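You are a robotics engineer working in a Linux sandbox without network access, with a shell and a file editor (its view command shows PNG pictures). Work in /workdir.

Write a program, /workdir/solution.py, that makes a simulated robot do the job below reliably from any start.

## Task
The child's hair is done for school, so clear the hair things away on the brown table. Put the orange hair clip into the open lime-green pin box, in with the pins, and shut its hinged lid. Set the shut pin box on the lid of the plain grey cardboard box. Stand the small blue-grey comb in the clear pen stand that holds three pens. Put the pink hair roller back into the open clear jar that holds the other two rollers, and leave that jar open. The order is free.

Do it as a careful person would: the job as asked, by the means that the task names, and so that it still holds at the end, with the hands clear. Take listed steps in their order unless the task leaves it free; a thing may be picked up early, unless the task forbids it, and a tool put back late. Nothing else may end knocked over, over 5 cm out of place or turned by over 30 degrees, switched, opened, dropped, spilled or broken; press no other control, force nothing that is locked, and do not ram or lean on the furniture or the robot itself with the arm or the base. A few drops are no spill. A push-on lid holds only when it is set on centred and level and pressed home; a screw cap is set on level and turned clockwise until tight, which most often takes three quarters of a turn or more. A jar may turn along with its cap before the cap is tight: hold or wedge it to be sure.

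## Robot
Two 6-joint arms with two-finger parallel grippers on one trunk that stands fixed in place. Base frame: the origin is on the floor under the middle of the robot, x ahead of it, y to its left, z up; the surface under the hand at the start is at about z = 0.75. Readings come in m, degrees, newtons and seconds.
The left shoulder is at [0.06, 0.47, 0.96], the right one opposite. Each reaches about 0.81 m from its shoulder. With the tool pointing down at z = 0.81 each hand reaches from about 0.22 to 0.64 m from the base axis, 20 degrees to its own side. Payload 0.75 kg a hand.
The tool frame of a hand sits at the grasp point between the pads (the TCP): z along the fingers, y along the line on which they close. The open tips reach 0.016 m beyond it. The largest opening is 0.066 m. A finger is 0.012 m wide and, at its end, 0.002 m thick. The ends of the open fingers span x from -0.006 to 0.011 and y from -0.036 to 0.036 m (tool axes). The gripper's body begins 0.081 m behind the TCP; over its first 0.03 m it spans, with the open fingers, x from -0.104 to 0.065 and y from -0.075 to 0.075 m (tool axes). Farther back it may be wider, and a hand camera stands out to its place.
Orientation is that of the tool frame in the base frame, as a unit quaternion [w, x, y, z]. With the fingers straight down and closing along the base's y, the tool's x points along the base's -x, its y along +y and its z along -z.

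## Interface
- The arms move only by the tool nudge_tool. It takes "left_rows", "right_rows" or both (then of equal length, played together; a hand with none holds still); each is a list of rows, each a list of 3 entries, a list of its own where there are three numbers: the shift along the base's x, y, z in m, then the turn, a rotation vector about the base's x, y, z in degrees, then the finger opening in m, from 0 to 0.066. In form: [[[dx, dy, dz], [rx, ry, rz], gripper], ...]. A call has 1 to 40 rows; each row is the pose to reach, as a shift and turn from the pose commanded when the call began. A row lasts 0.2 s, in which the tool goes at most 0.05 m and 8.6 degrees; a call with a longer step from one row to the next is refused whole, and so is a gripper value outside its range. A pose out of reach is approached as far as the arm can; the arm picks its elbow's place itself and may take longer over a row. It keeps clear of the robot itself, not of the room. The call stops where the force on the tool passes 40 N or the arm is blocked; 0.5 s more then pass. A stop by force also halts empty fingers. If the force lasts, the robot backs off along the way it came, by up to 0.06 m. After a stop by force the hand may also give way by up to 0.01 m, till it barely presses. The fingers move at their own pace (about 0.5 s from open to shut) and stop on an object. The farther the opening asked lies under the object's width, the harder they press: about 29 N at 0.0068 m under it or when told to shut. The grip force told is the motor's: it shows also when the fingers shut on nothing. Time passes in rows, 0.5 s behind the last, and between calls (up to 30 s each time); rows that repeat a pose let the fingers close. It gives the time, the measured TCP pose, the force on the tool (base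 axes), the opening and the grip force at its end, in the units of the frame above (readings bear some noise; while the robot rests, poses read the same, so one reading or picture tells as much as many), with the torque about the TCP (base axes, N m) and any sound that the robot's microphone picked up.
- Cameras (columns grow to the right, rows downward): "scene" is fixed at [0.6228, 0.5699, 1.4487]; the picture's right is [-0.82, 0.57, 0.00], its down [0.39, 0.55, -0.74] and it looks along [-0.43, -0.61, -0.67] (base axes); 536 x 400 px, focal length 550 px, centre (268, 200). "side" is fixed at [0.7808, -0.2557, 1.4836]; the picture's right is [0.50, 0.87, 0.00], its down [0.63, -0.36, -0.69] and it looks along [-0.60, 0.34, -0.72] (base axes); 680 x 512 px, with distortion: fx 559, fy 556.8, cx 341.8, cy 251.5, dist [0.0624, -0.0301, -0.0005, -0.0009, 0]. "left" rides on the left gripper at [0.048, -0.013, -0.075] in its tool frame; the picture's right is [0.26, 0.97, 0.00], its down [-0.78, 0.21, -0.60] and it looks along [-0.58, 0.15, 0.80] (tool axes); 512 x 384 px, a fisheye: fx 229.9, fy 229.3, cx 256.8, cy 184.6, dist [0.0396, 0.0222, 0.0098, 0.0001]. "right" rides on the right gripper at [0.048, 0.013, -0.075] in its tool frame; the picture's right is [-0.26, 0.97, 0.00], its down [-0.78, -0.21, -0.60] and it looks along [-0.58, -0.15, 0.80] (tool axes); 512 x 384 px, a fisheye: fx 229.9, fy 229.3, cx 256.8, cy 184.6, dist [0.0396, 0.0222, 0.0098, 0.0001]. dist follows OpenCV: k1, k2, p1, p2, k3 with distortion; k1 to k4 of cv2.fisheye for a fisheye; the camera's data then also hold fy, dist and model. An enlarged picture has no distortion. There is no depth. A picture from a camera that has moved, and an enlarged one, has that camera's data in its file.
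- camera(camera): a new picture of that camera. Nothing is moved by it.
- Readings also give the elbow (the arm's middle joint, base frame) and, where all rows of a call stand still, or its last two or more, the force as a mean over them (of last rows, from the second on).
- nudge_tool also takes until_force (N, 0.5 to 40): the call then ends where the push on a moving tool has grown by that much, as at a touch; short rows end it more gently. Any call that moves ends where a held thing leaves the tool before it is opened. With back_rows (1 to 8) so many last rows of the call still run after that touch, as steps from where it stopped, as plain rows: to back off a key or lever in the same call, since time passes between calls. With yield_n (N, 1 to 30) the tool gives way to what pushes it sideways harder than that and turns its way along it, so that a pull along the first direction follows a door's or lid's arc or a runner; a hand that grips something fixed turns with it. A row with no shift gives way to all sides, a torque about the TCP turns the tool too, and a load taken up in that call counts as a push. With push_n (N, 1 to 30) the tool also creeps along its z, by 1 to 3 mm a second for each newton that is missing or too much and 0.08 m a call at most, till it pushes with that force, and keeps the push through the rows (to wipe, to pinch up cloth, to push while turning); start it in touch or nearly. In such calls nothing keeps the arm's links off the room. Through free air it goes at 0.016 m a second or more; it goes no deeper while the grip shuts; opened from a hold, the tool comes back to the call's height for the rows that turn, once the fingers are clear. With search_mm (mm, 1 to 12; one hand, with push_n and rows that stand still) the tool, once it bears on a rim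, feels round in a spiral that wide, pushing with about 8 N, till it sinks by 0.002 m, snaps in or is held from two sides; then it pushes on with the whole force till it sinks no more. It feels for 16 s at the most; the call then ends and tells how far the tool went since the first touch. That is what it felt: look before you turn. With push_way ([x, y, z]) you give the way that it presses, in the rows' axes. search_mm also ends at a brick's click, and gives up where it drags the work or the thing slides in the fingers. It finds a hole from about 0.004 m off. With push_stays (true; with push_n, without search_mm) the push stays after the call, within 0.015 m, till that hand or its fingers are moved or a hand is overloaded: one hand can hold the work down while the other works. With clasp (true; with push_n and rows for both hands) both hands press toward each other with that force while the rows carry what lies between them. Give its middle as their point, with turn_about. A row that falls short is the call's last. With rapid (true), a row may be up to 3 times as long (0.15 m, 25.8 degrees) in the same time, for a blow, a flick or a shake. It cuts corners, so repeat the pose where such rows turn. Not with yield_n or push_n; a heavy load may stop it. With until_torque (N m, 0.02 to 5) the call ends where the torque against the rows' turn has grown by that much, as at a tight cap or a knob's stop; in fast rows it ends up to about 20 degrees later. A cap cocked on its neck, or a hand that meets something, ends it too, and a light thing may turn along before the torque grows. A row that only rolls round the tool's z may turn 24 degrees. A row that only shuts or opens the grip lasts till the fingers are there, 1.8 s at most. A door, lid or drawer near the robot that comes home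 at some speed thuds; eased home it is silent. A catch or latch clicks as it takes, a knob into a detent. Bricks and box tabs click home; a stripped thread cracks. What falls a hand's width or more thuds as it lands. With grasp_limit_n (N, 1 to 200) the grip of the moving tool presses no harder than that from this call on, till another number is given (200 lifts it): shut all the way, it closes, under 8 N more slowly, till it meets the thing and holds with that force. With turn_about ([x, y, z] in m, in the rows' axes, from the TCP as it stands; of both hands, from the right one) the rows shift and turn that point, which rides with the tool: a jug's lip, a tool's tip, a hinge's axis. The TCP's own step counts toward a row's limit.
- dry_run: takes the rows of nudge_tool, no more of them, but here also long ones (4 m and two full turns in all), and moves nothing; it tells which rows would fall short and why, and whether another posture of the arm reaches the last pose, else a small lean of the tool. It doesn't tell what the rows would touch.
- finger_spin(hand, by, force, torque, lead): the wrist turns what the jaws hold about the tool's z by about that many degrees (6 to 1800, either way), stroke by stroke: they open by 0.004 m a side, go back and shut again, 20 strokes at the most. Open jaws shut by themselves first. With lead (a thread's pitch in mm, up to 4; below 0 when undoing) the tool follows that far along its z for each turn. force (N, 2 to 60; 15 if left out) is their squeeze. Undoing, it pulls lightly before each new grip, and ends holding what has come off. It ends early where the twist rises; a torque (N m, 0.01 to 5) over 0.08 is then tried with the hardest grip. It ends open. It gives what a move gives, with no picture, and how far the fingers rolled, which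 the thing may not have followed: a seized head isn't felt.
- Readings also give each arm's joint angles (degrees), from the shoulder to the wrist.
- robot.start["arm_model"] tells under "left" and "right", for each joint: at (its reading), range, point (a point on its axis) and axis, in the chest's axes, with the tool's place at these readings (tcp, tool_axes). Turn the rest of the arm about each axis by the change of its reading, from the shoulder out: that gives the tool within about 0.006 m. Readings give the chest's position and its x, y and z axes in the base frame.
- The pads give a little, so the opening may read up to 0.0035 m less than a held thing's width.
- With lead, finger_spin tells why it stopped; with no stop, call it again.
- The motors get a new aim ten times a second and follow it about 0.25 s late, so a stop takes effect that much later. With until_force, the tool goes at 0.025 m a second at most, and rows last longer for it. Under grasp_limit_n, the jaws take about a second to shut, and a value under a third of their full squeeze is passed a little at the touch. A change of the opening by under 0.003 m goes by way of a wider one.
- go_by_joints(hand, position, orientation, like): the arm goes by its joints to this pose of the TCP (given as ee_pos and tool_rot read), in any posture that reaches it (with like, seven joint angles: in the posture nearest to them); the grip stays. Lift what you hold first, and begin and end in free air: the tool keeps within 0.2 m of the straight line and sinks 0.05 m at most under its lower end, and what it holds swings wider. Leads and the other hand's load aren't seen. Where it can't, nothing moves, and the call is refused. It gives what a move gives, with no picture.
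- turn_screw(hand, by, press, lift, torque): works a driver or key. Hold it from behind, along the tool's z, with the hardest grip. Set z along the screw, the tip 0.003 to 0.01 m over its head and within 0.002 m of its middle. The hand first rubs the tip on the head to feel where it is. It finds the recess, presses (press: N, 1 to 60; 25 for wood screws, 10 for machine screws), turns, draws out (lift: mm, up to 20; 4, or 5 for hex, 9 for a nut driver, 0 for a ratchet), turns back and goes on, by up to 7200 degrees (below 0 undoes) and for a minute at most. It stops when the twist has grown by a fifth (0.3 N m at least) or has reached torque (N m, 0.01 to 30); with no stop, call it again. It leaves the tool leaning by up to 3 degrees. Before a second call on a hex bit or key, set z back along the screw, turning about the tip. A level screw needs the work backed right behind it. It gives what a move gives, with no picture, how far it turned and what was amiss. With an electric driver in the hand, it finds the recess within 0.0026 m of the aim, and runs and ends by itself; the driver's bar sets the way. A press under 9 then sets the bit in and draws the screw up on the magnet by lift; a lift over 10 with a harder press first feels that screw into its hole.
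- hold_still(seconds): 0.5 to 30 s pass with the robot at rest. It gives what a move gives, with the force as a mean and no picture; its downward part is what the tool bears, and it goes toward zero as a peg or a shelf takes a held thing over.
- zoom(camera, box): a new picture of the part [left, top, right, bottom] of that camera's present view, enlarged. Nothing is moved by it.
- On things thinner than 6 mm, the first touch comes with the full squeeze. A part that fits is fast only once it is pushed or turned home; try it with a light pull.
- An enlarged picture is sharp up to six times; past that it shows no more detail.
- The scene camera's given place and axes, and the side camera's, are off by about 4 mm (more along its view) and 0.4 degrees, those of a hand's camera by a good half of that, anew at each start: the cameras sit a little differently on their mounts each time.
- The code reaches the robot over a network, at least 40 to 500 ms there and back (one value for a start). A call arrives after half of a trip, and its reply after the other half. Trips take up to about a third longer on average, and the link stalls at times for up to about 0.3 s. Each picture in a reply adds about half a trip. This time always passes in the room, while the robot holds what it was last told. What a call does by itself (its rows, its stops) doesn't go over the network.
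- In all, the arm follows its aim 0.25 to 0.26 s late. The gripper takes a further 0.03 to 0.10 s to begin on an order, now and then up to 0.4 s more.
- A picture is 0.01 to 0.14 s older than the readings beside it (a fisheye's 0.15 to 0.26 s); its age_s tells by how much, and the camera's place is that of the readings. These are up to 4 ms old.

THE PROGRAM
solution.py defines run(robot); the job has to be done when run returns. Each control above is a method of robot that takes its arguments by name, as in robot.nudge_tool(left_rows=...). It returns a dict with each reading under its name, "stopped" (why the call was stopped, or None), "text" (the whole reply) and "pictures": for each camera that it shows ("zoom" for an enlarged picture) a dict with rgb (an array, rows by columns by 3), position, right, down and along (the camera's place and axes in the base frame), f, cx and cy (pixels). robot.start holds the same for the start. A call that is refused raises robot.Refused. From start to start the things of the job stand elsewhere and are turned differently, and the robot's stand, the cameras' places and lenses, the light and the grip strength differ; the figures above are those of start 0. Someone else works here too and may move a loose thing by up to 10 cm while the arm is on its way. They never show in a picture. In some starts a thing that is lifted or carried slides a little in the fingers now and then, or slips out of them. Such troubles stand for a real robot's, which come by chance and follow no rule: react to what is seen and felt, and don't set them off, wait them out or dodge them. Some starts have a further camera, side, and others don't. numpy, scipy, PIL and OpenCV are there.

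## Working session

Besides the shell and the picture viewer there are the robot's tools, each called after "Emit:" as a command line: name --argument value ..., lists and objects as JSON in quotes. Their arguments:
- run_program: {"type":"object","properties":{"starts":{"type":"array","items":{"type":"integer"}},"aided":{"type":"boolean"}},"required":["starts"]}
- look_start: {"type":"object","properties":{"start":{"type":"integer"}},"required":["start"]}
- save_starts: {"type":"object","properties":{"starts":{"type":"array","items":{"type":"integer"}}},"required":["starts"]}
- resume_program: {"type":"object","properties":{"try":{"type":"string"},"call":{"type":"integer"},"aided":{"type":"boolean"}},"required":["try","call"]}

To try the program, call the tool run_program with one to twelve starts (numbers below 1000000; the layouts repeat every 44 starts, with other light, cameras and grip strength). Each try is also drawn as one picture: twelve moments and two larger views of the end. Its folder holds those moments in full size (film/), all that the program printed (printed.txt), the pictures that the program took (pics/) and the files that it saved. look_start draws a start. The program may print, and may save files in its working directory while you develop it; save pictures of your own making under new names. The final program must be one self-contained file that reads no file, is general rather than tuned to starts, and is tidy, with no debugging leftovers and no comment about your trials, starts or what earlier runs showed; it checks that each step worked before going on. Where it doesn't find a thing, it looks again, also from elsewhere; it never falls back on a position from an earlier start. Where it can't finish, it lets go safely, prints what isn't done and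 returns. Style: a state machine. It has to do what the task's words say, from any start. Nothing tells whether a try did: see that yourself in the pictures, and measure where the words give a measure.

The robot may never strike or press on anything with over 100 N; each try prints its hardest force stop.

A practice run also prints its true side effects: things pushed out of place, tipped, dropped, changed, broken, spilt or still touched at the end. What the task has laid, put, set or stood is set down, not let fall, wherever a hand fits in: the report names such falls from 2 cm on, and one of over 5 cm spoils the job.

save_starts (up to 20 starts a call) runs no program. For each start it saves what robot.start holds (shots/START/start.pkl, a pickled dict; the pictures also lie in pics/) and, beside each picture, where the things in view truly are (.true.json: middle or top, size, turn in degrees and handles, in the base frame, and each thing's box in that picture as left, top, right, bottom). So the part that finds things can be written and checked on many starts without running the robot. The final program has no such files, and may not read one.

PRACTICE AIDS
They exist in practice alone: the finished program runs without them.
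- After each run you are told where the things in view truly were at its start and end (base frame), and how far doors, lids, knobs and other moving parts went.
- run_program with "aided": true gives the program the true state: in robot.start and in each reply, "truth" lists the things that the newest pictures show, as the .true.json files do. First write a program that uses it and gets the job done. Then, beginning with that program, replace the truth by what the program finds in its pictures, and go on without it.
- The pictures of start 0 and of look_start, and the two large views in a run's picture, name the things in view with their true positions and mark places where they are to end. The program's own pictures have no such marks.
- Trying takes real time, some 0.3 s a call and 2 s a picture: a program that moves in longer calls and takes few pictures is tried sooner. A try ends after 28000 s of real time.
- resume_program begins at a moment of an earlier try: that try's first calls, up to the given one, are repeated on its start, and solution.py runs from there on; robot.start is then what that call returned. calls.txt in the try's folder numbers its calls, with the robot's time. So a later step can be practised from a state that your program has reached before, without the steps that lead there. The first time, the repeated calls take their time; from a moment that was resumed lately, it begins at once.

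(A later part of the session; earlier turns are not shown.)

```bash
cd /workdir; cat src/60_plan.py
```

```text
# ---------------------------------------------------------------- choosing grasps and places

# The hand behind its fingers: the rail, the camera, the housing opposite it and the wrist, as low and high corners.
HAND_BOXES = np.array([[[-0.031, -0.077, -0.119], [0.028, 0.077, -0.088]], [[0, -0.03, -0.125], [0.062, 0.03, -0.086]],
                       [[-0.118, -0.025, -0.16], [0, 0.025, -0.103]], [[-0.038, -0.035, -0.29], [0.032, 0.035, -0.119]]])
HAND_CORNERS = np.vstack([grid(*box.T) for box in HAND_BOXES])
ROBOT_PLATE = grid(np.arange(0.03, 0.16, 0.03), np.arange(-0.55, 0.56, 0.02), [0.79, 0.82, 0.85])
RISE, STAND_OFF = 0.03 * UP, 0.055

# Hand poses in a thing's frame with a cost each, the opening to come with, and the thing's width between the pads.
Grasps = namedtuple("Grasps", "hands costs opening width")
# Poses for a thing, each with a cost and the shift to where its way in begins, and how far the fingers may open there.
Places = namedtuple("Places", "poses costs rises play")
Plan = namedtuple("Plan", "cost arm grasp place rise")
NO_PLAN = Plan(np.inf, None, None, None, None)


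def hand_gap(hands, opening, points):
    """How far each hand pose stays from the points and, but for its fingertips, from the table."""
    p, R = hands.p.reshape(-1, 3), hands.R.reshape(-1, 3, 3)
    fingers = grid([-0.0052, 0.0052], [-opening / 2, opening / 2], [0])
    gaps = np.minimum((R[:, 2] @ HAND_CORNERS.T).min(1), (R[:, 2] @ fingers.T).min(1) + 0.02) + p[:, 2] - TABLE
    for part in (np.s_[i:i + 24] for i in range(0, len(p), 24)):
        middles = p[part] - 0.13 * R[part, :, 2]
        near = points[(np.abs(points - middles.mean(0)) < 0.18 + np.ptp(middles, axis=0)).all(1)]
        if len(near):
            axes = np.float32(R[part].transpose(2, 0, 1))
            x, y, z = axes @ np.float32(near.T) - (axes * np.float32(p[part])).sum(-1, keepdims=True)
            y, back = np.abs(y), np.clip(-z, 0, 0.058)
            out = y - opening / 2
            beside = 0.95 * (np.abs(x) - 0.0052 - 0.335 * back + 0.2 * np.maximum(out, 0))
            across = np.maximum(0.05 * back - out, 0.9 * (out - 0.0023 - 0.455 * back))
            gap = np.maximum(np.maximum(beside, across), np.maximum(z, -0.1 - z))
            for low, high in np.float32(HAND_BOXES):
                gap = np.minimum(gap, np.maximum(np.maximum(np.maximum(low[0] - x, x - high[0]), y - high[1]),
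                                                 np.maximum(low[2] - z, z - high[2])))
            gaps[part] = np.minimum(gaps[part], gap.min(1))
    return gaps.reshape(hands.p.shape[:-1])


def gap_cost(gap):
    return np.where(gap > 0, 6 * np.clip(1 - gap / 0.009, 0, 1) ** 2 + 0.5 * np.clip(1 - gap / 0.025, 0, 1), np.inf)


def lowering_cost(hands, rises, opening, points):
    """The cost of how near the hands come to the points on their way in to these poses."""
    rises = np.broadcast_to(rises, hands.p.shape)
    _, first, same = np.unique(np.round(np.c_[hands.p * 2000, hands.R.reshape(-1, 9) * 50, rises * 200]), axis=0,
                               return_index=True, return_inverse=True)
    hands, rises, gaps = hands[first], rises[first], np.ones(len(first))
    for share in np.linspace(0, 1, 2 + int(norm(rises).max() / 0.02)) ** 1.5:
        left = gaps > 0
        gaps[left] = np.minimum(gaps[left], hand_gap(hands[left].shifted(share * rises[left]), opening, points))
    return gap_cost(gaps)[same.ravel()]


def reach_cost(arm, hands, rises=RISE):
    """The cost of how near the arm comes to its limits, and of how poorly its camera sees the table."""
    low, high = arm.joints_for(hands), arm.joints_for(hands.shifted(rises))
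    slack = np.where(np.abs(high - low).max(-1) < 1, np.minimum(arm.slack(low), arm.slack(high)), -1)
    view = np.arccos(np.clip(-hands.R[..., 2, :] @ arm.mount.R[:, 2], -1, 1))
    return np.where(slack > 0, 2 * np.clip(1 - slack / (14 * RAD), 0, 1) ** 2 + 0.3 * view ** 4, np.inf)


def pinches(spots, pitches, rolls=(0,)):
    """Hand poses and their costs; a spot is where the lowest fingertip corner's level is met, and a heading."""
    index, flip, pitch, roll = grid(range(len(spots)), [0, np.pi], np.array(pitches) * RAD, np.array(rolls) * RAD).T
    spots = np.array(spots, float)[index.astype(int)]
    R = turn(2, spots[:, 3] + flip) @ turn(0, roll) @ turn(1, pitch) @ DOWNWARD
    lift = 0.0052 * np.abs(np.sin(pitch)) + 0.012 * np.abs(np.sin(roll))
    return Pose(spots[:, :3] + lift[:, None] * UP, R), 0.5 * pitch ** 2 + (roll / (11 * RAD)) ** 2


def grasps_of(name, seen):
    """The ways to take a thing as it stands or lies."""
    pose, pitches = seen.pose, range(-50, 51, 5)

    def spot(x, y, z, heading=0.0):
        return [*pose.apply(np.array([[x, y, z]]))[0], pose.yaw + heading]

    if name == "comb":
        ends = [spot(side * (COMB_LENGTH / 2 - 0.011), 0, 0) for side in (1, -1)]
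        (hands, costs), opening, width = pinches(ends, pitches), 0.048, COMB_WIDTH
    elif name == "clip":
        middle = [*spot(-0.002, 0, 0.005)[:2], pose.apply(SHAPES[name].body())[:, 2].min() + 0.001, pose.yaw]
        (hands, costs), opening, width = pinches([middle], pitches, range(-18, 19, 6)), 0.028, 0.012
    elif name == "roller" and upright(pose):
        top = pose.apply(ROLLER[np.argsort(pose.apply(ROLLER)[:, 2])[20:]]).mean(0) - 0.01 * UP
        spots = [[*top, heading] for heading in np.arange(12) * np.pi / 12]
        (hands, costs), opening, width = pinches(spots, range(-42, 43, 6)), 0.044, 2 * ROLLER_RADIUS
    elif name == "roller":
        ends = [[*spot(0, 0, z)[:2], spot(0, 0, z)[2] - 0.006, np.arctan2(pose.R[1, 2], pose.R[0, 2])]
                for z in (0.01, ROLLER_HEIGHT - 0.01)]
        (hands, costs), opening, width = pinches(ends, pitches), 0.044, 2 * ROLLER_RADIUS
    elif seen.angle < 10 * RAD:
        (hands, costs), opening, width = pinches([spot(0, 0, 0.005)], pitches), FULLY_OPEN, 0.057
    else:
        sides = [spot(side * 0.03, y, 0.01, np.pi / 2) for side in (1, -1) for y in (-0.012, -0.004)]
        front = [spot(x, -0.0267, 0.01) for x in (-0.012, 0.012)]
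        (hands, costs), opening, width = pinches(sides + front, range(-45, 46, 9), (-8, 0, 8)), 0.018, 0.0025
    return Grasps(pose.inv() @ hands, costs, opening, width)


def picking_costs(arm, grasps, pose, points):
    hands = pose @ grasps.hands
    costs = grasps.costs + reach_cost(arm, hands)
    able = np.isfinite(costs)
    if able.any():
        costs[able] += lowering_cost(hands[able], RISE, grasps.opening, points)
    return costs


def placing_costs(arm, grasps, places, points, wanted=True):
    """The cost of each place, one a column, for each wanted grasp."""
    hands = places.poses[None] @ grasps.hands[:, None]
    costs = np.where(np.reshape(wanted, (-1, 1)), places.costs + reach_cost(arm, hands, places.rises), np.inf)
    able = np.isfinite(costs)
    if able.any():
        costs[able] += lowering_cost(hands[able], places.rises[able.nonzero()[1]], grasps.width + places.play, points)
    return costs


def room(poses, body, points, way=UP):
    """How far a thing stays from the points on its way in to each pose, all of them at one height."""
    above = points[points[:, 2] > poses[0].apply(body)[:, 2].min()]
    flat = np.eye(3) - np.outer(way, way)
    return cKDTree(above @ flat).query(poses.apply(body) @ flat)[0].min(-1)


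def varied(poses, costs, rises, play, turns=Pose()[None]):
    """Each of the poses in each of the thing's own equivalent turns."""
    a, b = grid(np.flatnonzero(np.isfinite(costs)), range(len(turns))).astype(int).T
    return Places(poses[a] @ turns[b], costs[a], np.broadcast_to(rises, poses.p.shape)[a], play)


def about(middle, *rotations):
    """Every combination of the rotations, as turns about the middle point."""
    R = np.array([np.linalg.multi_dot([np.eye(3), *combination]) for combination in itertools.product(*rotations)])
    return Pose(middle, R) @ Pose(-np.array(middle))


HALF_TURNS = [turn(axis, [0, np.pi]) for axis in range(3)]
ROLLER_TURNS = about([0, 0, ROLLER_HEIGHT / 2], turn(2, np.arange(24) * np.pi / 12), HALF_TURNS[0])


def places_in_jar(jar, points):
    """Beside the other rollers: in where there is most room, then a little towards the middle for the fingers."""
    spots = grid(*[np.arange(-0.02, 0.0201, 0.001)] * 2)
    spots = spots[norm(spots) < 0.02]
    gaps = room(jar @ standing(*spots.T, z=JAR_FLOOR), circle(ROLLER_RADIUS, 0), points)
    entry = spots[gaps.argmax()]
    inwards, fall = grid([0, 0.002, 0.004], np.arange(0.002, 0.018, 0.003)).T
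    poses = jar @ standing(*(entry - inwards[:, None] * unit(entry)).T, z=JAR_FLOOR + fall)
    rises = (jar @ standing(*(entry + inwards[:, None] * unit(entry)).T, z=JAR_HEIGHT + 0.02)).p - poses.p
    return varied(poses, (fall / 0.014) ** 2 + (inwards / 0.005) ** 2, rises, 0.004, ROLLER_TURNS)


def places_in_stand(stand, points):
    """Upright or leaning a little; room counts most at the rim, since lower down the pens and walls guide it."""
    points = points[norm(points - stand.p - 0.07 * UP) < 0.1]
    edge = np.linspace([COMB_LENGTH / 2, -COMB_WIDTH / 2, 0], [COMB_LENGTH / 2, COMB_WIDTH / 2, 0], 11)
    middle = COMB_THICKNESS / 2 * UP
    spots = grid(np.arange(-0.029, 0.0291, 0.001), np.arange(-0.018, 0.0181, 0.003))
    found = []
    for yaw, lean, height in grid(np.arange(24) * np.pi / 12, [0, 10 * RAD], [0.002, 0.011, 0.019]):
        tilted = Pose(R=turn(1, lean + np.pi / 2)) @ Pose(-edge[5] - middle)
        poses = stand @ standing(0, 0, yaw, STAND_FLOOR + height) @ standing(*spots.T, z=0) @ tilted
        way = -poses.R[0, :, 0]
        deep, high = (room(poses, edge + middle, points[points[:, 2] > TABLE + level], way) - COMB_THICKNESS / 2
                      for level in (0, 0.055))
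        costs = gap_cost(np.minimum(high, deep + 0.005)) + 0.1 * gap_cost(deep) + (height / 0.019) ** 2
        found.append((costs.min(), poses.p[costs.argmin()], poses.R[0], way * (STAND_HEIGHT + 0.015 - height)))
    costs, p, R, rises = map(np.array, zip(*found))
    costs[costs > costs.min() + 5] = np.inf
    return varied(Pose(p, R), costs, rises, 0.008, about(middle, HALF_TURNS[0], HALF_TURNS[2]))


def places_in_box(box, clip, points):
    lying = Pose([0, 0, 0.006], turn(2, -clip.yaw) @ clip.R) @ Pose([0, 0, -0.006])
    y, yaw, tip, roll = grid([-0.005, 0], np.arange(-45, 46, 15) * RAD, [-0.2, 0, 0.2], [-0.25, 0, 0.25]).T
    height = BOX_FLOOR + 0.003 + 0.025 * np.abs(tip) + 0.008 * np.abs(roll)
    poses = box @ standing(0, y, yaw, height) @ Pose(R=turn(1, tip) @ turn(0, roll)) @ lying
    costs = 0.5 * gap_cost(room(poses, SHAPES["clip"].body(), points) - 0.001) + (tip / 0.2) ** 2 + (roll / 0.35) ** 2
    return varied(poses, costs, RISE, 0.007, about([0, 0, 0], HALF_TURNS[2]))


def places_on_grey_box(grey_box):
    yaw = np.arange(24) * np.pi / 12
    return varied(grey_box @ standing(0, 0, yaw, GREY_BOX_HEIGHT), 0.4 * np.sin(2 * yaw) ** 2, 0.02 * UP, 0.009)


def best_plan(arms, grasps, pose, places, pick_points, place_points):
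    """The cheapest way for one arm to take the thing from its pose to one of the places."""
    plans = []
    for arm in arms:
        picking = picking_costs(arm, grasps, pose, pick_points)
        costs = picking[:, None] + placing_costs(arm, grasps, places, place_points, picking < picking.min() + 5)
        g, p = np.nonzero(np.isfinite(costs))
        if len(g):
            swing = arm.joints_for(places.poses[p] @ grasps.hands[g]) - arm.joints_for(pose @ grasps.hands[g])
            costs = costs[g, p] + 0.15 * np.abs(swing).max(-1) ** 2
            best = costs.argmin()
            plans.append(Plan(costs[best], arm, grasps.hands[g[best]], places.poses[p[best]], places.rises[p[best]]))
    return min(plans, key=lambda plan: plan.cost, default=NO_PLAN)


def cost_by_pose(arms, hands, costs, poses):
    """For a thing at each of the poses, the least cost over the arms and over the hand poses in its frame."""
    least = np.full(len(poses), np.inf)
    for arm, cost in zip(arms, costs):
        for index in np.argsort(cost)[:30]:
            if np.isfinite(cost[index]):
                least = np.minimum(least, cost[index] + reach_cost(arm, poses @ hands[index]))
    return least


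def lid_sweep(angle):
    """A fingertip's way, in the pin box's frame, from behind the open lid round the hinge to the shut lid's top."""
    angles = np.linspace(angle + 24 * RAD, 0, 16)
    return HINGE + turn(0, -angles) @ [0, -0.047, SHUT_HEIGHT - BOX_HEIGHT]


def plan_shutting(arms, box, points, box_points):
    """The cheapest arm and hand orientation to swing the lid shut with; the plan's place is where it sets out."""
    sweep = box.pose.apply(lid_sweep(box.angle))
    hands, costs = pinches([[0, 0, 0, box.pose.yaw + k * np.pi / 6] for k in range(6)], range(-45, 46, 15), (-12, 0, 12))
    start = Pose(sweep[0], hands.R)
    costs = 0.5 * costs + lowering_cost(start, RISE, 0, np.vstack([points, box_points]))
    costs += sum(gap_cost(hand_gap(Pose(tip, hands.R), 0, points)) for tip in sweep[[5, 10, 15]])
    costs += 3 * np.clip(hands.R[:, :, 2] @ box.pose.R[:, 1], 0, 1) ** 2
    plans = []
    for arm in arms:
        path = arm.joints_for(Pose(sweep[:, None], hands.R))
        total = costs + np.max([reach_cost(arm, Pose(tip, hands.R)) for tip in sweep[::3]], 0)
        total[np.ptp(path, axis=0).max(-1) > 1.2] = np.inf
        plans.append(Plan(total.min(), arm, None, start[total.argmin()], RISE))
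    return min(plans, key=lambda plan: plan.cost)


def vantage(arm, target, distance, heading, points):
    """A hand pose that looks down at the target, as steeply as the arm can, with its cost."""
    tilt, further = grid(np.arange(0, 51, 10) * RAD, [0, 0.03, 0.06]).T
    R = turn(2, np.arctan2(*(target - arm.shoulder)[1::-1])) @ turn(1, -tilt) @ turn(2, heading) @ DOWNWARD
    hands = Pose(target + 0.015 * R[..., 0] - (distance + further)[:, None] * R[..., 2], R)
    able = (arm.slack(arm.joints_for(hands)) > 2 * RAD) & (hand_gap(hands, FULLY_OPEN, points) > 0.025)
    costs = np.where(able, tilt ** 2 + 5 * further, np.inf)
    return costs.min(), hands[costs.argmin()]


def route(arm, goal, load, points, pace):
    """Joint positions up, across and down to the goal, no higher than it takes to keep the hand and its load clear."""
    tree, ends = cKDTree(points), (arm.q, arm.joints_for(goal))

    def clearance(path):
        hands = arm.true_pose(path)
        carried = hands.apply(load)
        return min(tree.query(carried)[0].min(), carried[..., 2].min() - TABLE, hand_gap(hands, arm.opening, points).min())

    best, enough = (0.004, None), 0.022
    for level in TABLE + np.arange(0, 0.31, 0.025):
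        rises = [max(level - pose.p[2], 0) for pose in (arm.pose, goal)]
        up, down = (arm.raised(q, np.linspace(0, rise, 2 + int(rise / 0.018))) for q, rise in zip(ends, rises))
        count = 2 * int(np.abs((down[-1] - up[-1]) * [1, 1, 1, 0.7, 0.7, 0.6]).max() / pace) + 3
        across = np.linspace(up[-1], down[-1], count)
        gap = clearance(across)
        if gap > best[0] and all(clearance(leg) > min(0.003, clearance(leg[:1]) - 0.001) for leg in (up, down)):
            best = gap, np.vstack([up[1:], across[::2], down[::-1]])
            if gap > enough:
                break
    if best[1] is None or arm.slack(ends[1]) < -2 * RAD:
        raise Trouble(f"the {arm.name} arm finds no clear way")
    return best[1]
```

```bash
cd /workdir; cat src/80_job.py
```

```text
# ---------------------------------------------------------------- the job

# Each step with the step that must be done before it and its words, and what each thing goes into or onto.
STEPS = {"roller": (None, "put the roller into the jar"), "comb": (None, "stand the comb in the pen stand"),
         "clip": (None, "put the clip into the pin box"), "lid": ("clip", "shut the pin box"),
         "pin box": ("lid", "set the pin box on the grey box")}
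HOLDERS = {"roller": "jar", "comb": "stand", "clip": "pin box", "pin box": "grey box"}

# Where the left hand looks over the table from, as x, y and heading, in turn for each survey; the right one mirrors it.
LOOKOUTS = ([(0.25, 0.12, 0), (0.45, 0.27, -75)], [(0.36, 0.1, -35), (0.42, 0.2, 20)])
PARKED = (0.28, 0.47, 0)
EASY, MOST_TRIES, MOST_TROUBLES = 8.0, 14, 12


def lookout(arm, x, y, heading):
    side = np.sign(arm.shoulder[1])
    return Pose([x, side * y, 1.0], turn(2, side * heading * RAD) @ DOWNWARD)


def pivoting(thing, pivot, axes, shifts, turns):
    """The ways in which a thing may be off: shifted along the axes, or turned about them through the pivot."""
    spins = axes.T * np.array(turns)[:, None] * RAD
    return np.vstack([np.c_[axes.T * np.array(shifts)[:, None], 0 * spins], np.c_[np.cross(spins, thing.p - pivot), spins]])


class Job:
    """The state machine: each state is a method that gives the next state."""

    def __init__(self, robot):
        self.robot, self.scene = robot, Scene()
        self.arms = [Arm(robot, name) for name in ("left", "right")]
        self.done, self.tries = set(), Counter()
        self.step = self.name = self.holder = self.plan = self.held_at = None
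        self.scene.table.add(self.fixed_view(robot.start["pictures"]["scene"]))

    # Looking.

    def picture(self, camera):
        return self.robot.camera(camera=camera)["pictures"][camera]

    def fixed_view(self, picture):
        view = View(picture)
        for arm in self.arms:
            arm.hide_in(view)
        return view

    def look(self):
        view = View(self.picture(self.arm.name))
        view.located = self.arm.locate(view, self.scene.table)
        return view

    def inspect(self, name):
        """Close views of a thing from two sides."""
        target, points = self.scene.pose(name).p * [1, 1, 0] + self.scene.body(name)[:, 2].max() * UP, self.scene.points()
        choices = {arm: [vantage(arm, target, 0.075, heading * RAD, points) for heading in (-60, 60)] for arm in self.arms}
        self.use(min(self.arms, key=lambda arm: sum(c for c, _ in choices[arm]) - 0.5 * (arm is self.arm)))
        self.arm.grip(FULLY_OPEN)
        views = []
        for cost, hand in sorted(choices[self.arm], key=lambda c: norm(self.arm.joints_for(c[1]) - self.arm.q)):
            if np.isfinite(cost):
                self.travel(hand)
                views.append(self.look())
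        if not views:
            raise Trouble(f"no hand can look at the {name}")
        return views

    def has_moved(self, name, view):
        """Finds a thing again in this view, with the scene camera's help if need be; tells whether it was moved."""
        before = self.scene.pose(name)
        if self.held_at is not None:
            view.hide(self.arm.pose.apply(self.load()))
        if not (self.scene.follow(name, [view]) or self.scene.follow(name, [view, self.fixed_view(self.picture("scene"))])):
            raise Trouble(f"the {name} is no longer where it was")
        step = before.step_to(self.scene.pose(name))
        return norm(step[:3]) > 0.005 or norm(step[3:]) > 6 * RAD

    def check_hold(self, view):
        """Makes sure that the thing is still held, and notes it if it has slid in the fingers."""
        if abs(self.arm.opening - self.held_at) > 0.004 or self.arm.opening < 0.001:
            raise Trouble(f"the {self.name} has slipped")
        hand, angle = self.arm.pose, self.scene.things[self.name].angle
        thing = hand @ self.plan.grasp.inv()
        modes = pivoting(thing, hand.p, hand.R, [0.002, 0.0004, 0.002], [1, 4, 1])
        steady, *slid = (fit([view], SHAPES[self.name], thing, modes * spread, angle) for spread in (0.15, 1, 3))
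        if best_of(slid).quality > max(1.3 * steady.quality, CONVINCING[self.name]):
            self.plan = self.plan._replace(grasp=best_of(slid).pose.inv() @ hand)
            return False
        return True

    # Moving.

    def load(self):
        """Points on what the hand carries, in its frame."""
        if self.held_at is None:
            return np.zeros((1, 3))
        return self.plan.grasp.inv().apply(SHAPES[self.name].body(self.scene.things[self.name].angle)[::3])

    def obstacles(self):
        return self.scene.points(*[self.name] * (self.held_at is not None))

    def travel(self, hand):
        pace = (5.5 if self.held_at is None else 3.5) * RAD
        self.arm.follow(route(self.arm, hand, self.load(), self.obstacles(), pace))

    def park(self):
        if norm(self.arm.pose.p - lookout(self.arm, *PARKED).p) > 0.04:
            self.travel(lookout(self.arm, *PARKED))

    def use(self, arm):
        if arm is not self.arm:
            self.park()
            self.arm = arm

    def lower(self, hand, rise):
        """Comes in along the rise in ever shorter moves, and backs out if something is in the way."""
        for left in (0.06, 0.04, 0.024, 0.012, 0.004, 0):
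            if left < norm(rise) - 0.006:
                goal = hand.shifted(left * unit(rise))
                self.arm.move(goal, 0.006)
                if (self.arm.pose.p - goal.p) @ unit(rise) > 0.008:
                    self.arm.move(hand.shifted(rise))
                    raise Trouble("something is in the hand's way")

    def lift(self, height):
        self.arm.follow(self.arm.raised(self.arm.q, np.linspace(0, height, 2 + int(height / 0.01))[1:]))

    # Planning.

    def places(self, name, holder):
        pose, points = self.scene.pose(holder), self.scene.points(name)
        if holder == "jar":
            return places_in_jar(pose, points)
        if holder == "stand":
            return places_in_stand(pose, points)
        if holder == "pin box":
            return places_in_box(pose, self.scene.pose(name), points)
        return places_on_grey_box(pose)

    def stopovers(self, name, arms, hands, costs):
        """Places on the table that these hand poses reach, the cheaper the easier it is to go on from there."""
        poses, own = self.scene.free_spots(name)
        own = own + 2 * norm(poses.p - self.scene.pose(name).p)
        onward, points = grasps_of(name, Sighting(standing(0, 0), 0.0, 1.0)), self.scene.points(name)
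        placing = [placing_costs(arm, onward, self.places(name, HOLDERS[name]), points).min(1) for arm in self.arms]
        ahead = cost_by_pose(self.arms, onward.hands, onward.costs + np.array(placing), poses)
        best = np.argsort(own + np.minimum(ahead, 20) + cost_by_pose(arms, hands, costs, poses))[:24]
        ahead = [min((picking_costs(arm, onward, poses[i], points) + cost).min() for arm, cost in zip(self.arms, placing))
                 for i in best]
        turns = ROLLER_TURNS if name == "roller" else Pose()[None]
        return varied(poses[best].shifted(0.0005 * UP), own[best] + np.minimum(ahead, 100), RISE, 0.009, turns)

    def plan_carrying(self, name, direct=True):
        """The best way to carry a thing: straight to its holder, or else to the table first; also gives that holder."""
        pose = self.scene.pose(name)
        grasps, points = grasps_of(name, self.scene.things[name]), (self.scene.points(), self.scene.points(name))
        plan = best_plan(self.arms, grasps, pose, self.places(name, HOLDERS[name]), *points) if direct else NO_PLAN
        if plan.cost > EASY:
            picking = [picking_costs(arm, grasps, pose, points[0]) for arm in self.arms]
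            stop = best_plan(self.arms, grasps, pose, self.stopovers(name, self.arms, grasps.hands, picking), *points)
            if stop.cost + 3 < min(plan.cost, 100):
                return stop._replace(cost=stop.cost + 3), None
        return plan, HOLDERS[name]

    def plan_step(self, step):
        """Gives the thing to handle next for this step, the plan, and the holder that it goes to."""
        if step in ("roller", "comb", "pin box"):
            return step, *self.plan_carrying(step)
        box, others = self.scene.pose("pin box"), self.scene.points("pin box", "clip", "roller")
        shut = grasps_of("pin box", Sighting(box, 0.0, 1.0))
        if min(picking_costs(arm, shut, box, others).min() for arm in self.arms) < EASY:
            if step == "lid":
                choice = "pin box", plan_shutting(self.arms, self.scene.things["pin box"], self.scene.points("pin box"),
                                                  self.scene.body("pin box")), None
            else:
                choice = "clip", *self.plan_carrying("clip")
            if np.isfinite(choice[1].cost):
                return choice
        return "pin box", *self.plan_carrying("pin box", direct=False)

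    def plan_placing(self):
        """Chooses the place anew for the grip as it is; where the holder is out of reach, a place on the table."""
        arm, grasp, hands = self.arm, self.plan.grasp, self.plan.grasp[None]
        grasps = Grasps(hands, np.zeros(1), None, self.held_at + 0.001)
        while True:
            if self.holder:
                places = self.places(self.name, self.holder)
                if self.name == "roller":
                    places = places._replace(poses=places.poses)
            else:
                places = self.stopovers(self.name, [arm], hands, [np.zeros(1)])
            swing = np.abs(arm.joints_for(places.poses @ grasp) - arm.joints_for(self.plan.place @ grasp)).max(-1)
            costs = placing_costs(arm, grasps, places, self.obstacles())[0] + np.minimum(swing, 1.5)
            if np.isfinite(costs).any():
                self.plan = self.plan._replace(place=places.poses[costs.argmin()], rise=places.rises[costs.argmin()])
                return places.play
            if not self.holder:
                raise Trouble(f"there is no place to set the {self.name} down")
            self.holder = None

    # The states.

    def survey(self):
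        """Looks over the whole table, from other places each time, and finds the things."""
        self.tries["survey"] += 1
        for self.arm in self.arms:
            self.park()
        views = [self.fixed_view(self.picture("scene"))]
        self.scene.table.add(views[0])
        for self.arm in self.arms[::-1]:
            self.arm.grip(FULLY_OPEN)
            own = []
            for spot in LOOKOUTS[(self.tries["survey"] - 1) % len(LOOKOUTS)] + [PARKED]:
                self.travel(lookout(self.arm, *spot))
                own.append(self.look())
                if own[-1].located:
                    self.scene.table.add(own[-1])
                    views.append(own[-1])
            if self.tries["survey"] == 1:
                self.arm.find_fingertips(own)
            if not any(view.located for view in own):
                raise Trouble(f"the {self.arm.name} hand's pictures don't match the table")
        for name in CONVINCING:
            if name not in self.done and not (name in self.scene.things and self.scene.follow(name, views)):
                self.scene.contents.pop(name, None)
                self.scene.find(name, views)
        self.scene.map_clutter(views)
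        if "stand" in self.scene.things and "stand" not in self.scene.contents:
            self.scene.study_stand(views)
            close = self.inspect("stand")
            self.scene.follow("stand", views + close)
            self.scene.study_stand(views + close)
        if "jar" in self.scene.things and "roller" not in self.done and self.scene.study_jar(views) < 2:
            self.scene.study_jar(self.inspect("jar"))
        return self.choose

    def choose(self):
        """Takes the first open step that is easy, or else the least hard."""
        steps = [step for step, (before, _) in STEPS.items()
                 if step not in self.done and before in self.done | {None} and self.tries[step] < MOST_TRIES]
        choices = []
        for step in steps:
            needed = {"pin box"} if step == "lid" else {step, HOLDERS[step]}
            if needed <= set(self.scene.things):
                choices.append((step, *self.plan_step(step)))
                if choices[-1][2].cost < 2 * EASY:
                    break
        choices = [choice for choice in choices if np.isfinite(choice[2].cost)]
        if not choices:
            if steps:
                raise Trouble("no way is seen to " + " or to ".join(STEPS[step][1] for step in steps))
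            return self.finish
        self.step, self.name, self.plan, self.holder = min(choices, key=lambda choice: choice[2].cost)
        self.tries[self.step] += 1
        self.use(self.plan.arm)
        return self.shut if self.plan.grasp is None else self.pick

    def pick(self):
        """Comes down on the thing, looking twice on the way, and takes it."""
        arm, name = self.arm, self.name
        grasps = grasps_of(name, self.scene.things[name])

        def hand():
            return self.scene.pose(name) @ self.plan.grasp

        above = hand().shifted(RISE)
        hovers = above.shifted(np.array([-above.R[:, 2], UP, 0.5 * UP, 0 * UP]) * STAND_OFF)
        joints = arm.joints_for(hovers)
        able = ((arm.slack(joints) > 0) & (np.abs(joints - joints[-1]).max(-1) < 1)
                & (hand_gap(hovers, FULLY_OPEN, self.scene.points()) > 0.012))
        arm.grip(FULLY_OPEN if able.any() else grasps.opening)
        self.travel(hovers[able.argmax() if able.any() else -1])
        if self.has_moved(name, self.look()):
            return self.choose
        arm.grip(grasps.opening)
        arm.move(hand().shifted(RISE + 0.015 * UP))
        arm.move(hand().shifted(RISE), 0.006)
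        if self.has_moved(name, self.look()):
            return self.choose
        self.lower(hand(), RISE)
        if hand().p[2] < TABLE + 0.004:
            arm.move(hand().shifted(-0.003 * UP), touching=True)
        width = arm.grip(0)
        if not max(0.6 * grasps.width - 0.002, 0.0008) < width < grasps.width + 0.007:
            arm.grip(grasps.opening)
            raise Trouble(f"the fingers did not close on the {name}")
        seen = self.scene.refit(name, [self.look()], self.scene.things[name], 0.6)
        if seen.quality > CONVINCING[name]:
            self.scene.things[name] = seen
        self.held_at, self.plan = width, self.plan._replace(grasp=self.scene.pose(name).inv() @ arm.pose)
        arm.move(arm.pose.shifted(RISE), 0.006)
        return self.deliver

    def deliver(self):
        """Carries the thing above its place, looks until all is as planned, lowers it and lets go."""
        arm = self.arm
        self.check_hold(self.look())
        play = self.plan_placing()
        for _ in range(6):
            above = (self.plan.place @ self.plan.grasp).shifted(self.plan.rise)
            if norm(arm.pose.step_to(above) * [1, 1, 1, 0.1, 0.1, 0.1]) > 0.02:
                self.travel(above.shifted(0.012 * UP))
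            arm.move(above, 0.006)
            view = self.look()
            steady = self.check_hold(view)
            moved = self.holder and self.has_moved(self.holder, view)
            if self.holder == "jar":
                self.scene.study_jar([view])
            if self.holder or not steady:
                play = self.plan_placing()
            above = (self.plan.place @ self.plan.grasp).shifted(self.plan.rise)
            if steady and not moved and norm(arm.pose.step_to(above) * [1, 1, 0.5, 0.05, 0.05, 0.05]) < 0.005:
                break
        else:
            raise Trouble(f"the {self.name} can't be lined up with its place")
        self.lower(self.plan.place @ self.plan.grasp, self.plan.rise)
        self.let_go(play, self.plan.rise)
        return self.verify

    def let_go(self, play, rise):
        seen = self.scene.things[self.name]
        self.scene.things[self.name] = seen._replace(pose=self.plan.place if self.holder else standing(
            *self.plan.place.apply(SHAPES[self.name].solids[0]).mean(0)[:2], self.plan.place.yaw))
        width, self.held_at = self.held_at, None
        self.arm.grip(width + 0.001 + play)
        self.arm.move(self.arm.pose.shifted(0.4 * rise), 0.004)
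        self.arm.move(self.arm.pose.shifted(0.6 * rise))

    def shut(self):
        """Swings the lid over with the closed fingertips and presses it home."""
        arm, R = self.arm, self.plan.place.R
        arm.grip(FULLY_OPEN)
        self.travel(self.plan.place.shifted(2 * RISE))
        if self.has_moved("pin box", self.look()):
            return self.choose
        box = self.scene.things["pin box"]
        sweep = Pose(box.pose.apply(lid_sweep(box.angle)), R)
        arm.grip(0.002)
        self.lower(sweep[0], 2 * RISE)
        arm.clicked = False
        arm.follow(arm.joints_for(sweep[1:-1]))
        arm.move(sweep[-1].shifted(0.002 * UP), 0.003, touching=True)
        for depth in (0.003, 0.007, 0.012, 0.018):
            if not arm.clicked:
                arm.move(sweep[-1].shifted(-depth * UP), 0.003, touching=True)
        arm.move(sweep[-1].shifted(RISE))
        self.scene.things["pin box"] = box._replace(angle=0.0)
        return self.verify

    def verify(self):
        """Looks whether the thing just handled is as it should be."""
        scene, name, holder = self.scene, self.name, self.holder
        views = self.inspect(holder or name)
        if holder is None:
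            if not scene.follow(name, views):
                raise Trouble(f"the {name} is not where it was left")
            if self.plan.grasp is None and scene.things[name].angle < 4 * RAD:
                self.done.add("lid")
            return self.choose
        self.done.add(name)
        scene.stow(name, holder)
        return self.choose

    def recover(self):
        """Frees the hand, setting down what it still holds, and starts again from a fresh look."""
        self.tries["trouble"] += 1
        if self.held_at is not None and self.arm.grip(0) < 0.4 * self.held_at:
            self.held_at = None
        if self.held_at is not None:
            self.held_at, self.holder = self.arm.opening, None
            return self.deliver
        self.lift(0.04)
        return self.survey if self.tries["trouble"] < MOST_TROUBLES else self.finish

    def finish(self):
        self.park()


def run(robot):
    job = Job(robot)
    state = job.survey
    while state and job.tries["trouble"] < 2 * MOST_TROUBLES:
        try:
            state = state()
        except (Trouble, robot.Refused) as trouble:
            print(f"Trouble: {trouble}")
            state = job.recover
    for step, (_, words) in STEPS.items():
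        if step not in job.done:
            print(f"Not done: {words}")
```

```bash
cd /workdir; cat dev/x_trace.py dev/rec.py dev/x_one.py dev/build.py dev/ed.py dev/vw.py dev/k2.py; ls runs; ls runs/017*
```

```text
# development only: traces the job
import time as _t
def _tr(cls,name,after):
    f=getattr(cls,name)
    def g(self,*a,**k):
        t0=_t.process_time(); r=f(self,*a,**k); after(self,r,_t.process_time()-t0,*a); return r
    g.__name__=name; setattr(cls,name,g)
def _pp(P): return (np.array(P.p),np.array(P.R))
def _hd(H): z=H.R[:,2]; return '(%.0f,%.0f,%.0f) tilt %.0f az %.0f cam %s'%(*((H.p-TABLE*UP)*1e3),np.arccos(-z[2])/RAD,np.arctan2(z[1],z[0])/RAD,'up' if H.R[2,0]>0 else 'dn')
JOB=[]
for _n in('survey','choose','pick','deliver','shut','verify','recover','finish'):
    def _mk(n,f):
        def g(self):
            JOB[:]=[self]; _snap(self,n); print('==',n,self.name,'call',self.robot.n); note('state',name=n,thing=self.name,holder=self.holder)
            if n=='recover' and self.tries['trouble']>=STOP_AT: return None
            r=f(self)
            if n=='choose' and r!=self.finish:
                p=self.plan; print('  plan',self.step,self.name,'->',self.holder,p.arm.name,'%.1f'%p.cost,*([_hd(self.scene.pose(self.name)@p.grasp),'=>',_hd(p.place@p.grasp)] if p.grasp is not None else [_hd(p.place)]))
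            if n=='survey': print('  ',' | '.join('%s (%.0f,%.0f) %.0f° q%.2f'%(k,*v.pose.p[:2]*1e3,v.pose.yaw/RAD,v.quality) for k,v in self.scene.things.items())); note('scene',points=np.float32(self.scene.points()))
            return r
        g.__name__=n; return g
    setattr(Job,_n,_mk(_n,getattr(Job,_n)))
STOP_AT=3
def _look(self,v,dt):
    note('view',name='%s'%self.name,hand=self.arm.name,pose=_pp(v.pose),tool=_pp(self.arm.pose),ok=v.located,hidden=np.packbits(v.hidden),held=None if self.held_at is None else _pp(self.plan.grasp),n=self.robot.n,opening=self.arm.opening,
         things={k:(_pp(s.pose),s.angle) for k,s in self.scene.things.items()})
    if not v.located or self.scene.table.match<0.55: print('  look',self.robot.n,v.located,'%.2f'%self.scene.table.match)
_tr(Job,'look',_look)
_ff=Scene.follow
def _follow(self,name,views):
    b=self.things[name]; r=_ff(self,name,views); s=self.things[name]; d=b.pose.step_to(s.pose)
    print('  follow',name,'#%d'%JOB[0].robot.n,'' if r else 'LOST',d[:2]*1e3,'%.1f° q%.2f'%(d[5]/RAD,s.quality),'lid %.1f'%(s.angle/RAD) if name=='pin box' else ''); return r
Scene.follow=_follow
_ch=Job.check_hold
def _check(self,view):
    g=self.plan.grasp; Q=[]; global fit; f0=fit
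    def fit(*a,**k): s=f0(*a,**k); Q.append(s); return s
    try: r=_ch(self,view)
    finally: fit=f0
    H=self.arm.pose; d=(H.inv()@Q[0].pose@g).step_to(H.inv()@Q[1].pose@g)
    print('  hold #%d'%self.robot.n,r,'open %.1f'%(self.arm.opening*1e3),'q',*['%.2f'%s.quality for s in Q],d[:3]*1e3,d[3:]/RAD); return r
Job.check_hold=_check
_tr(Job,'lower',lambda s,r,dt,hand,rise:print('  lowered #%d'%s.robot.n,'err',(s.arm.pose.p-hand.p)*1e3,'%.1f°'%(norm(s.arm.pose.step_to(hand)[3:])/RAD)))
_tr(Job,'plan_placing',lambda s,r,dt:print('  placing',s.holder,_hd(s.plan.place@s.plan.grasp),*(['rel',(s.scene.pose(s.holder).inv()@s.plan.place).p*1e3] if s.holder else []),'%.1fs'%dt))
_tr(Arm,'grip',lambda s,r,dt,o:o==0 and print('  grip #%d'%s.robot.n,'%.1f'%(r*1e3),'z %.1f'%((s.pose.p[2]-TABLE)*1e3)))
_tr(Scene,'study_jar',lambda s,r,dt,v:print('  rings',r,np.ravel([c.mean(0)[:2]*1e3 for c in np.split(s.contents['jar'],max(r,2))]) if r>=2 else ''))

import pickle as _p, os as _os
class _P(_p.Pickler):
    def persistent_id(s,o):
        if isinstance(o,type) and globals().get(o.__name__) is o and o.__name__ not in('Counter',): return o.__name__
        if JOB and o is JOB[0].robot: return 'robot'
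        if JOB and o is JOB[0].scene.table and s.lean: return 'table'
class _U(_p.Unpickler):
    def persistent_load(s,n): return s.given[n] if n in s.given else globals()[n]
def _dump(o,f,lean):
    with open(f,'wb') as h: p=_P(h); p.lean=lean; p.dump(o)
def _load(f,**given):
    u=_U(open(f,'rb')); u.given=given; return u.load()
def _snap(job,state):
    k=job.tries['survey']
    if not _os.path.exists('table%d.pkl'%k): _dump(job.scene.table,'table%d.pkl'%k,False)
    _dump((job,state,k),'snap%d_%s.pkl'%(job.robot.n,state),True)
RESUME=None
def restore(robot,run,call,state):
    import glob; d=glob.glob('/workdir/runs/%03d_*'%run)[0]
    job,state,k=_load('%s/snap%d_%s.pkl'%(d,call,state),robot=robot,table=None); job.scene.table=_load('%s/table%d.pkl'%(d,k)); robot.n=call; JOB[:]=[job]
    return job
def drive(job,state,until=None):
    while state and job.tries['trouble']<2*MOST_TROUBLES:
        try: state=state()
        except (Trouble,job.robot.Refused) as t: print('Trouble:',t); state=job.recover
        if until and until(job,state): break
def true(robot,*names):
    return ' '.join('%s %s'%(t['name'],np.array(t['centre'])*1e3) for t in robot.truth or [] if t['name'] in names)
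# development only: records every call, keeps prints out of the tool's reply
import pickle as _pk, time as _time, traceback as _tb, builtins as _bi
_OUT=open('out.txt','w')
def print(*a,**k): _bi.print(*a,**k,file=_OUT); _OUT.flush()
np.set_printoptions(suppress=True,precision=1,linewidth=200)
LOG=[]
def _pack(r):
    r=dict(r); r['pictures']={c:{**p,'rgb':cv2.imencode('.png',p['rgb'])[1]} for c,p in (r.get('pictures') or {}).items()}
    return r
class Rec:
    def __init__(s,robot): s._r=robot; s.start=robot.start; s.Refused=robot.Refused; s.n=0; s.truth=robot.start.get('truth'); LOG.append(('start',{},_pack(robot.start)))
    def __getattr__(s,name):
        def call(**k):
            r=getattr(s._r,name)(**k); s.n+=1; LOG.append((name,k,_pack(r))); s.truth=r.get('truth') or s.truth
            if r.get('stopped'): print('   !! stopped',s.n,r['stopped'])
            for key in r:
                if 'sound' in key or 'hear' in key: print('   ~~',s.n,key,r[key])
            return r
        return call
def note(tag,**k): LOG.append(('note',tag,copy.deepcopy(k)))
_inner=run
def run(robot):
    t0=_time.time()
    try: _inner(Rec(robot))
    except BaseException: print(_tb.format_exc()); _bi.print('CRASH',_tb.format_exc().splitlines()[-1])
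    finally:
        print('real %.0f s, cpu %.0f s, calls %d'%(_time.time()-t0,_time.process_time(),sum(l[0]!='note' for l in LOG)))
        _pk.dump(LOG,open('log.pkl','wb'))

def run(robot):
    job=Job(robot); job.done|={'roller'} if False else set()
    job.tries['comb']=0
    drive(job,job.survey)
STOP_AT=1
import glob,sys
# usage: build.py [extra dev files...]   -> /workdir/solution.py ; with no extras gives the clean program
parts=[open(f).read() for f in sorted(glob.glob('/workdir/src/[0-9]*.py'))]
core=''.join(parts).rstrip()+'\n'
open('/workdir/dev/core.py','w').write(core)
extra=''.join('\n\n'+open('/workdir/dev/'+f).read() for f in sys.argv[1:])
open('/workdir/solution.py','w').write(core+extra)
import glob
def edit(f,*pairs):
    f=glob.glob('/workdir/src/%s*.py'%f)[0] if f.isdigit() else f
    s=open(f).read()
    for a,b in pairs:
        assert s.count(a)==1,(f,s.count(a),a)
        s=s.replace(a,b)
    open(f,'w').write(s)
def cut(f,a,b,new):
    f=glob.glob('/workdir/src/%s*.py'%f)[0]
    s=open(f).read(); assert s.count(a)==1,(f,s.count(a),a)
    i=s.index(a); j=s.index(b,i) if b else len(s)
    open(f,'w').write(s[:i]+new+s[j:])
from lg import *
import glob
def run_views(run):
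    path=glob.glob('/workdir/runs/%03d_*/log.pkl'%int(run))[0]
    st,V=views(path)
    for v in V:
        v.hidden=np.unpackbits(v.info['hidden'])[:v.hidden.size].reshape(v.hidden.shape)
        v.things={k:Sighting(Pose(*p),a,1) for k,(p,a) in v.info['things'].items()}; v.tool=Pose(*v.info['tool'])
        v.held=v.info['held'] and v.tool@Pose(*v.info['held']).inv()
    return {v.info['n']:v for v in V}
def over(w,v,name,S,col):
    sh=SHAPES['ring' if name=='roller' and col!=(255,255,0) and upright(S.pose) else name]
    parts=[S.pose.apply(p) for p in sh.parts(S.angle)]; A=np.vstack(parts)
    a,b,t,_=edge_probes(v,sh,parts); dots(w,(A[a]+t*(A[b]-A[a]))[::2],col)
def show(v,size=None,X=None,px=384,marks=True):
    w=v.at(v.pose); w.rgb=v.rgb.copy()
    if size: w=crop(v,v.tool.p+v.tool.R[:,2]*0.02 if X is None else X,size,px)
    if marks:
        for k,S in v.things.items():
            if v.held is not None and k==v.info['name']: over(w,v,k,S._replace(pose=v.held),(255,255,0))
            else: over(w,v,k,S,(0,255,255))
    return w.rgb
if __name__=='__main__':
    V=run_views(sys.argv[1]); ims=[];lab=[]
    for a in sys.argv[2:]:
        a=a.split(':'); v=V[int(a[0])]; X=None
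        if len(a)>2 and a[2] in v.things: X=v.things[a[2]].pose.apply(SHAPES[a[2]].points).mean(0)
        ims.append(show(v,float(a[1]) if len(a)>1 and a[1] else None,X,marks=a[-1]!='raw')); lab.append(a[0])
    sheet(ims,3 if ims[0].shape[1]>400 else 4,'../v/a.png',lab)
from k1 import *
import time
PENS=[([-0.027,-0.024,0.003],[0.018,-0.030,0.128]),([-0.027,-0.008,0.003],[0.016,0.021,0.125]),([0.009,-0.025,0.003],[0.011,0.053,0.110])]
def rod(a,b):
    a,b=np.array(a),np.array(b); u=unit(b-a); v=unit(np.cross(u,[1,0,0])); w=np.cross(u,v)
    return (np.linspace(a,b,30)[:,None]+PEN_RADIUS*(np.cos(t:=np.arange(6)*np.pi/3)[:,None]*v+np.sin(t)[:,None]*w)).reshape(-1,3)
def scene(s):
    T=things(s); S={n:Sighting(true_pose(T,n),101*RAD,1) for n in NAMES if NAMES[n] in T}
    for n in('stand','jar'): S[n]=S[n]._replace(pose=S[n].pose@standing(0,0,np.pi/2,0))
    B={n:v.pose.apply(SHAPES[n].body(v.angle)) for n,v in S.items()}
    B['stand']=np.vstack([B['stand'],S['stand'].pose.apply(np.vstack([SHAPES['dividers'].body()]+[rod(*p) for p in PENS]))])
    B['jar']=np.vstack([B['jar']]+[S['jar'].pose.apply(SHAPES['roller'].body()+o) for o in([-0.0075,0.0135,0.004],[0.0155,0,0.004])])
    B['robot']=ROBOT_PLATE
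    return S,B
def pts(B,*skip): return np.vstack([v for n,v in B.items() if n not in skip])
def show(pl,pose,cont):
    if pl.arm is None: return 'NONE'
    def d(H): z=H.R[:,2]; return 'tilt %2.0f az %4.0f cam %s slack %2.0f'%(np.arccos(-z[2])/RAD,np.arctan2(z[1],z[0])/RAD,'up' if H.R[2,0]>0 else 'dn',pl.arm.slack(pl.arm.joints_for(H))/RAD)
    rel=cont.inv()@pl.place@Pose([COMB_LENGTH/2,0,0.0015] if sys.argv[1]=='comb' and pl.place.R[2,0]<0 else [-COMB_LENGTH/2,0,0.0015] if sys.argv[1]=='comb' else [0,0,0])
    return '%s cost %.1f pick[%s] place[%s] at %s'%(pl.arm.name[0],pl.cost,d(pose@pl.grasp),d(pl.place@pl.grasp),np.round(rel.p*1e3))
if __name__=='__main__':
  n=sys.argv[1]
  for s in eval(sys.argv[2]):
    S,B=scene(s); t0=time.time(); g=grasps_of(n,S[n]); P=pts(B,n)
    if n=='comb': pl=places_in_stand(S['stand'].pose,P); c='stand'
    if n=='roller': pl=places_in_jar(S['jar'].pose,P); c='jar'
    if n=='clip': pl=places_in_box(S['pin box'].pose,S['clip'].pose,P); c='pin box'
    p=best_plan(arms,g,S[n].pose,pl,pts(B),P)
    ex=''
    if p.arm: ex='gap %.1f room %.2f yaw %.0f'%(hand_gap(p.place@p.grasp,g.width+pl.play,P)*1e3,pl.costs[np.argmin(norm(pl.poses.step_to(p.place)))],(np.arctan2(*(S[c].pose.inv()@p.place).R[1::-1,1])/RAD)%180)
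    print(s,show(p,S[n].pose,S[c].pose),ex,'rise',p.arm and np.round(p.rise@S[c].pose.R*1e3),'%.1fs'%(time.time()-t0))
006_start2
007_start2
010_start1
011_start1
012_start1
014_start0
015_start14
015_start20
015_start27
015_start3
015_start4
015_start5
015_start9
016_start0
017_start0
calls.txt
film
film.png
log.pkl
out.txt
pics
printed.txt
snap0_survey.pkl
snap111_deliver.pkl
snap124_verify.pkl
snap130_choose.pkl
snap130_pick.pkl
snap145_deliver.pkl
snap159_verify.pkl
snap165_choose.pkl
snap166_pick.pkl
snap181_deliver.pkl
snap194_verify.pkl
snap200_choose.pkl
snap200_shut.pkl
snap213_verify.pkl
snap219_choose.pkl
snap220_pick.pkl
snap235_deliver.pkl
snap23_choose.pkl
snap23_pick.pkl
snap246_verify.pkl
snap252_choose.pkl
snap252_recover.pkl
snap36_deliver.pkl
snap46_verify.pkl
snap52_choose.pkl
snap52_pick.pkl
snap66_deliver.pkl
snap79_recover.pkl
snap80_deliver.pkl
snap90_verify.pkl
snap96_choose.pkl
snap96_pick.pkl
solution.py
table0.pkl
table1.pkl
```

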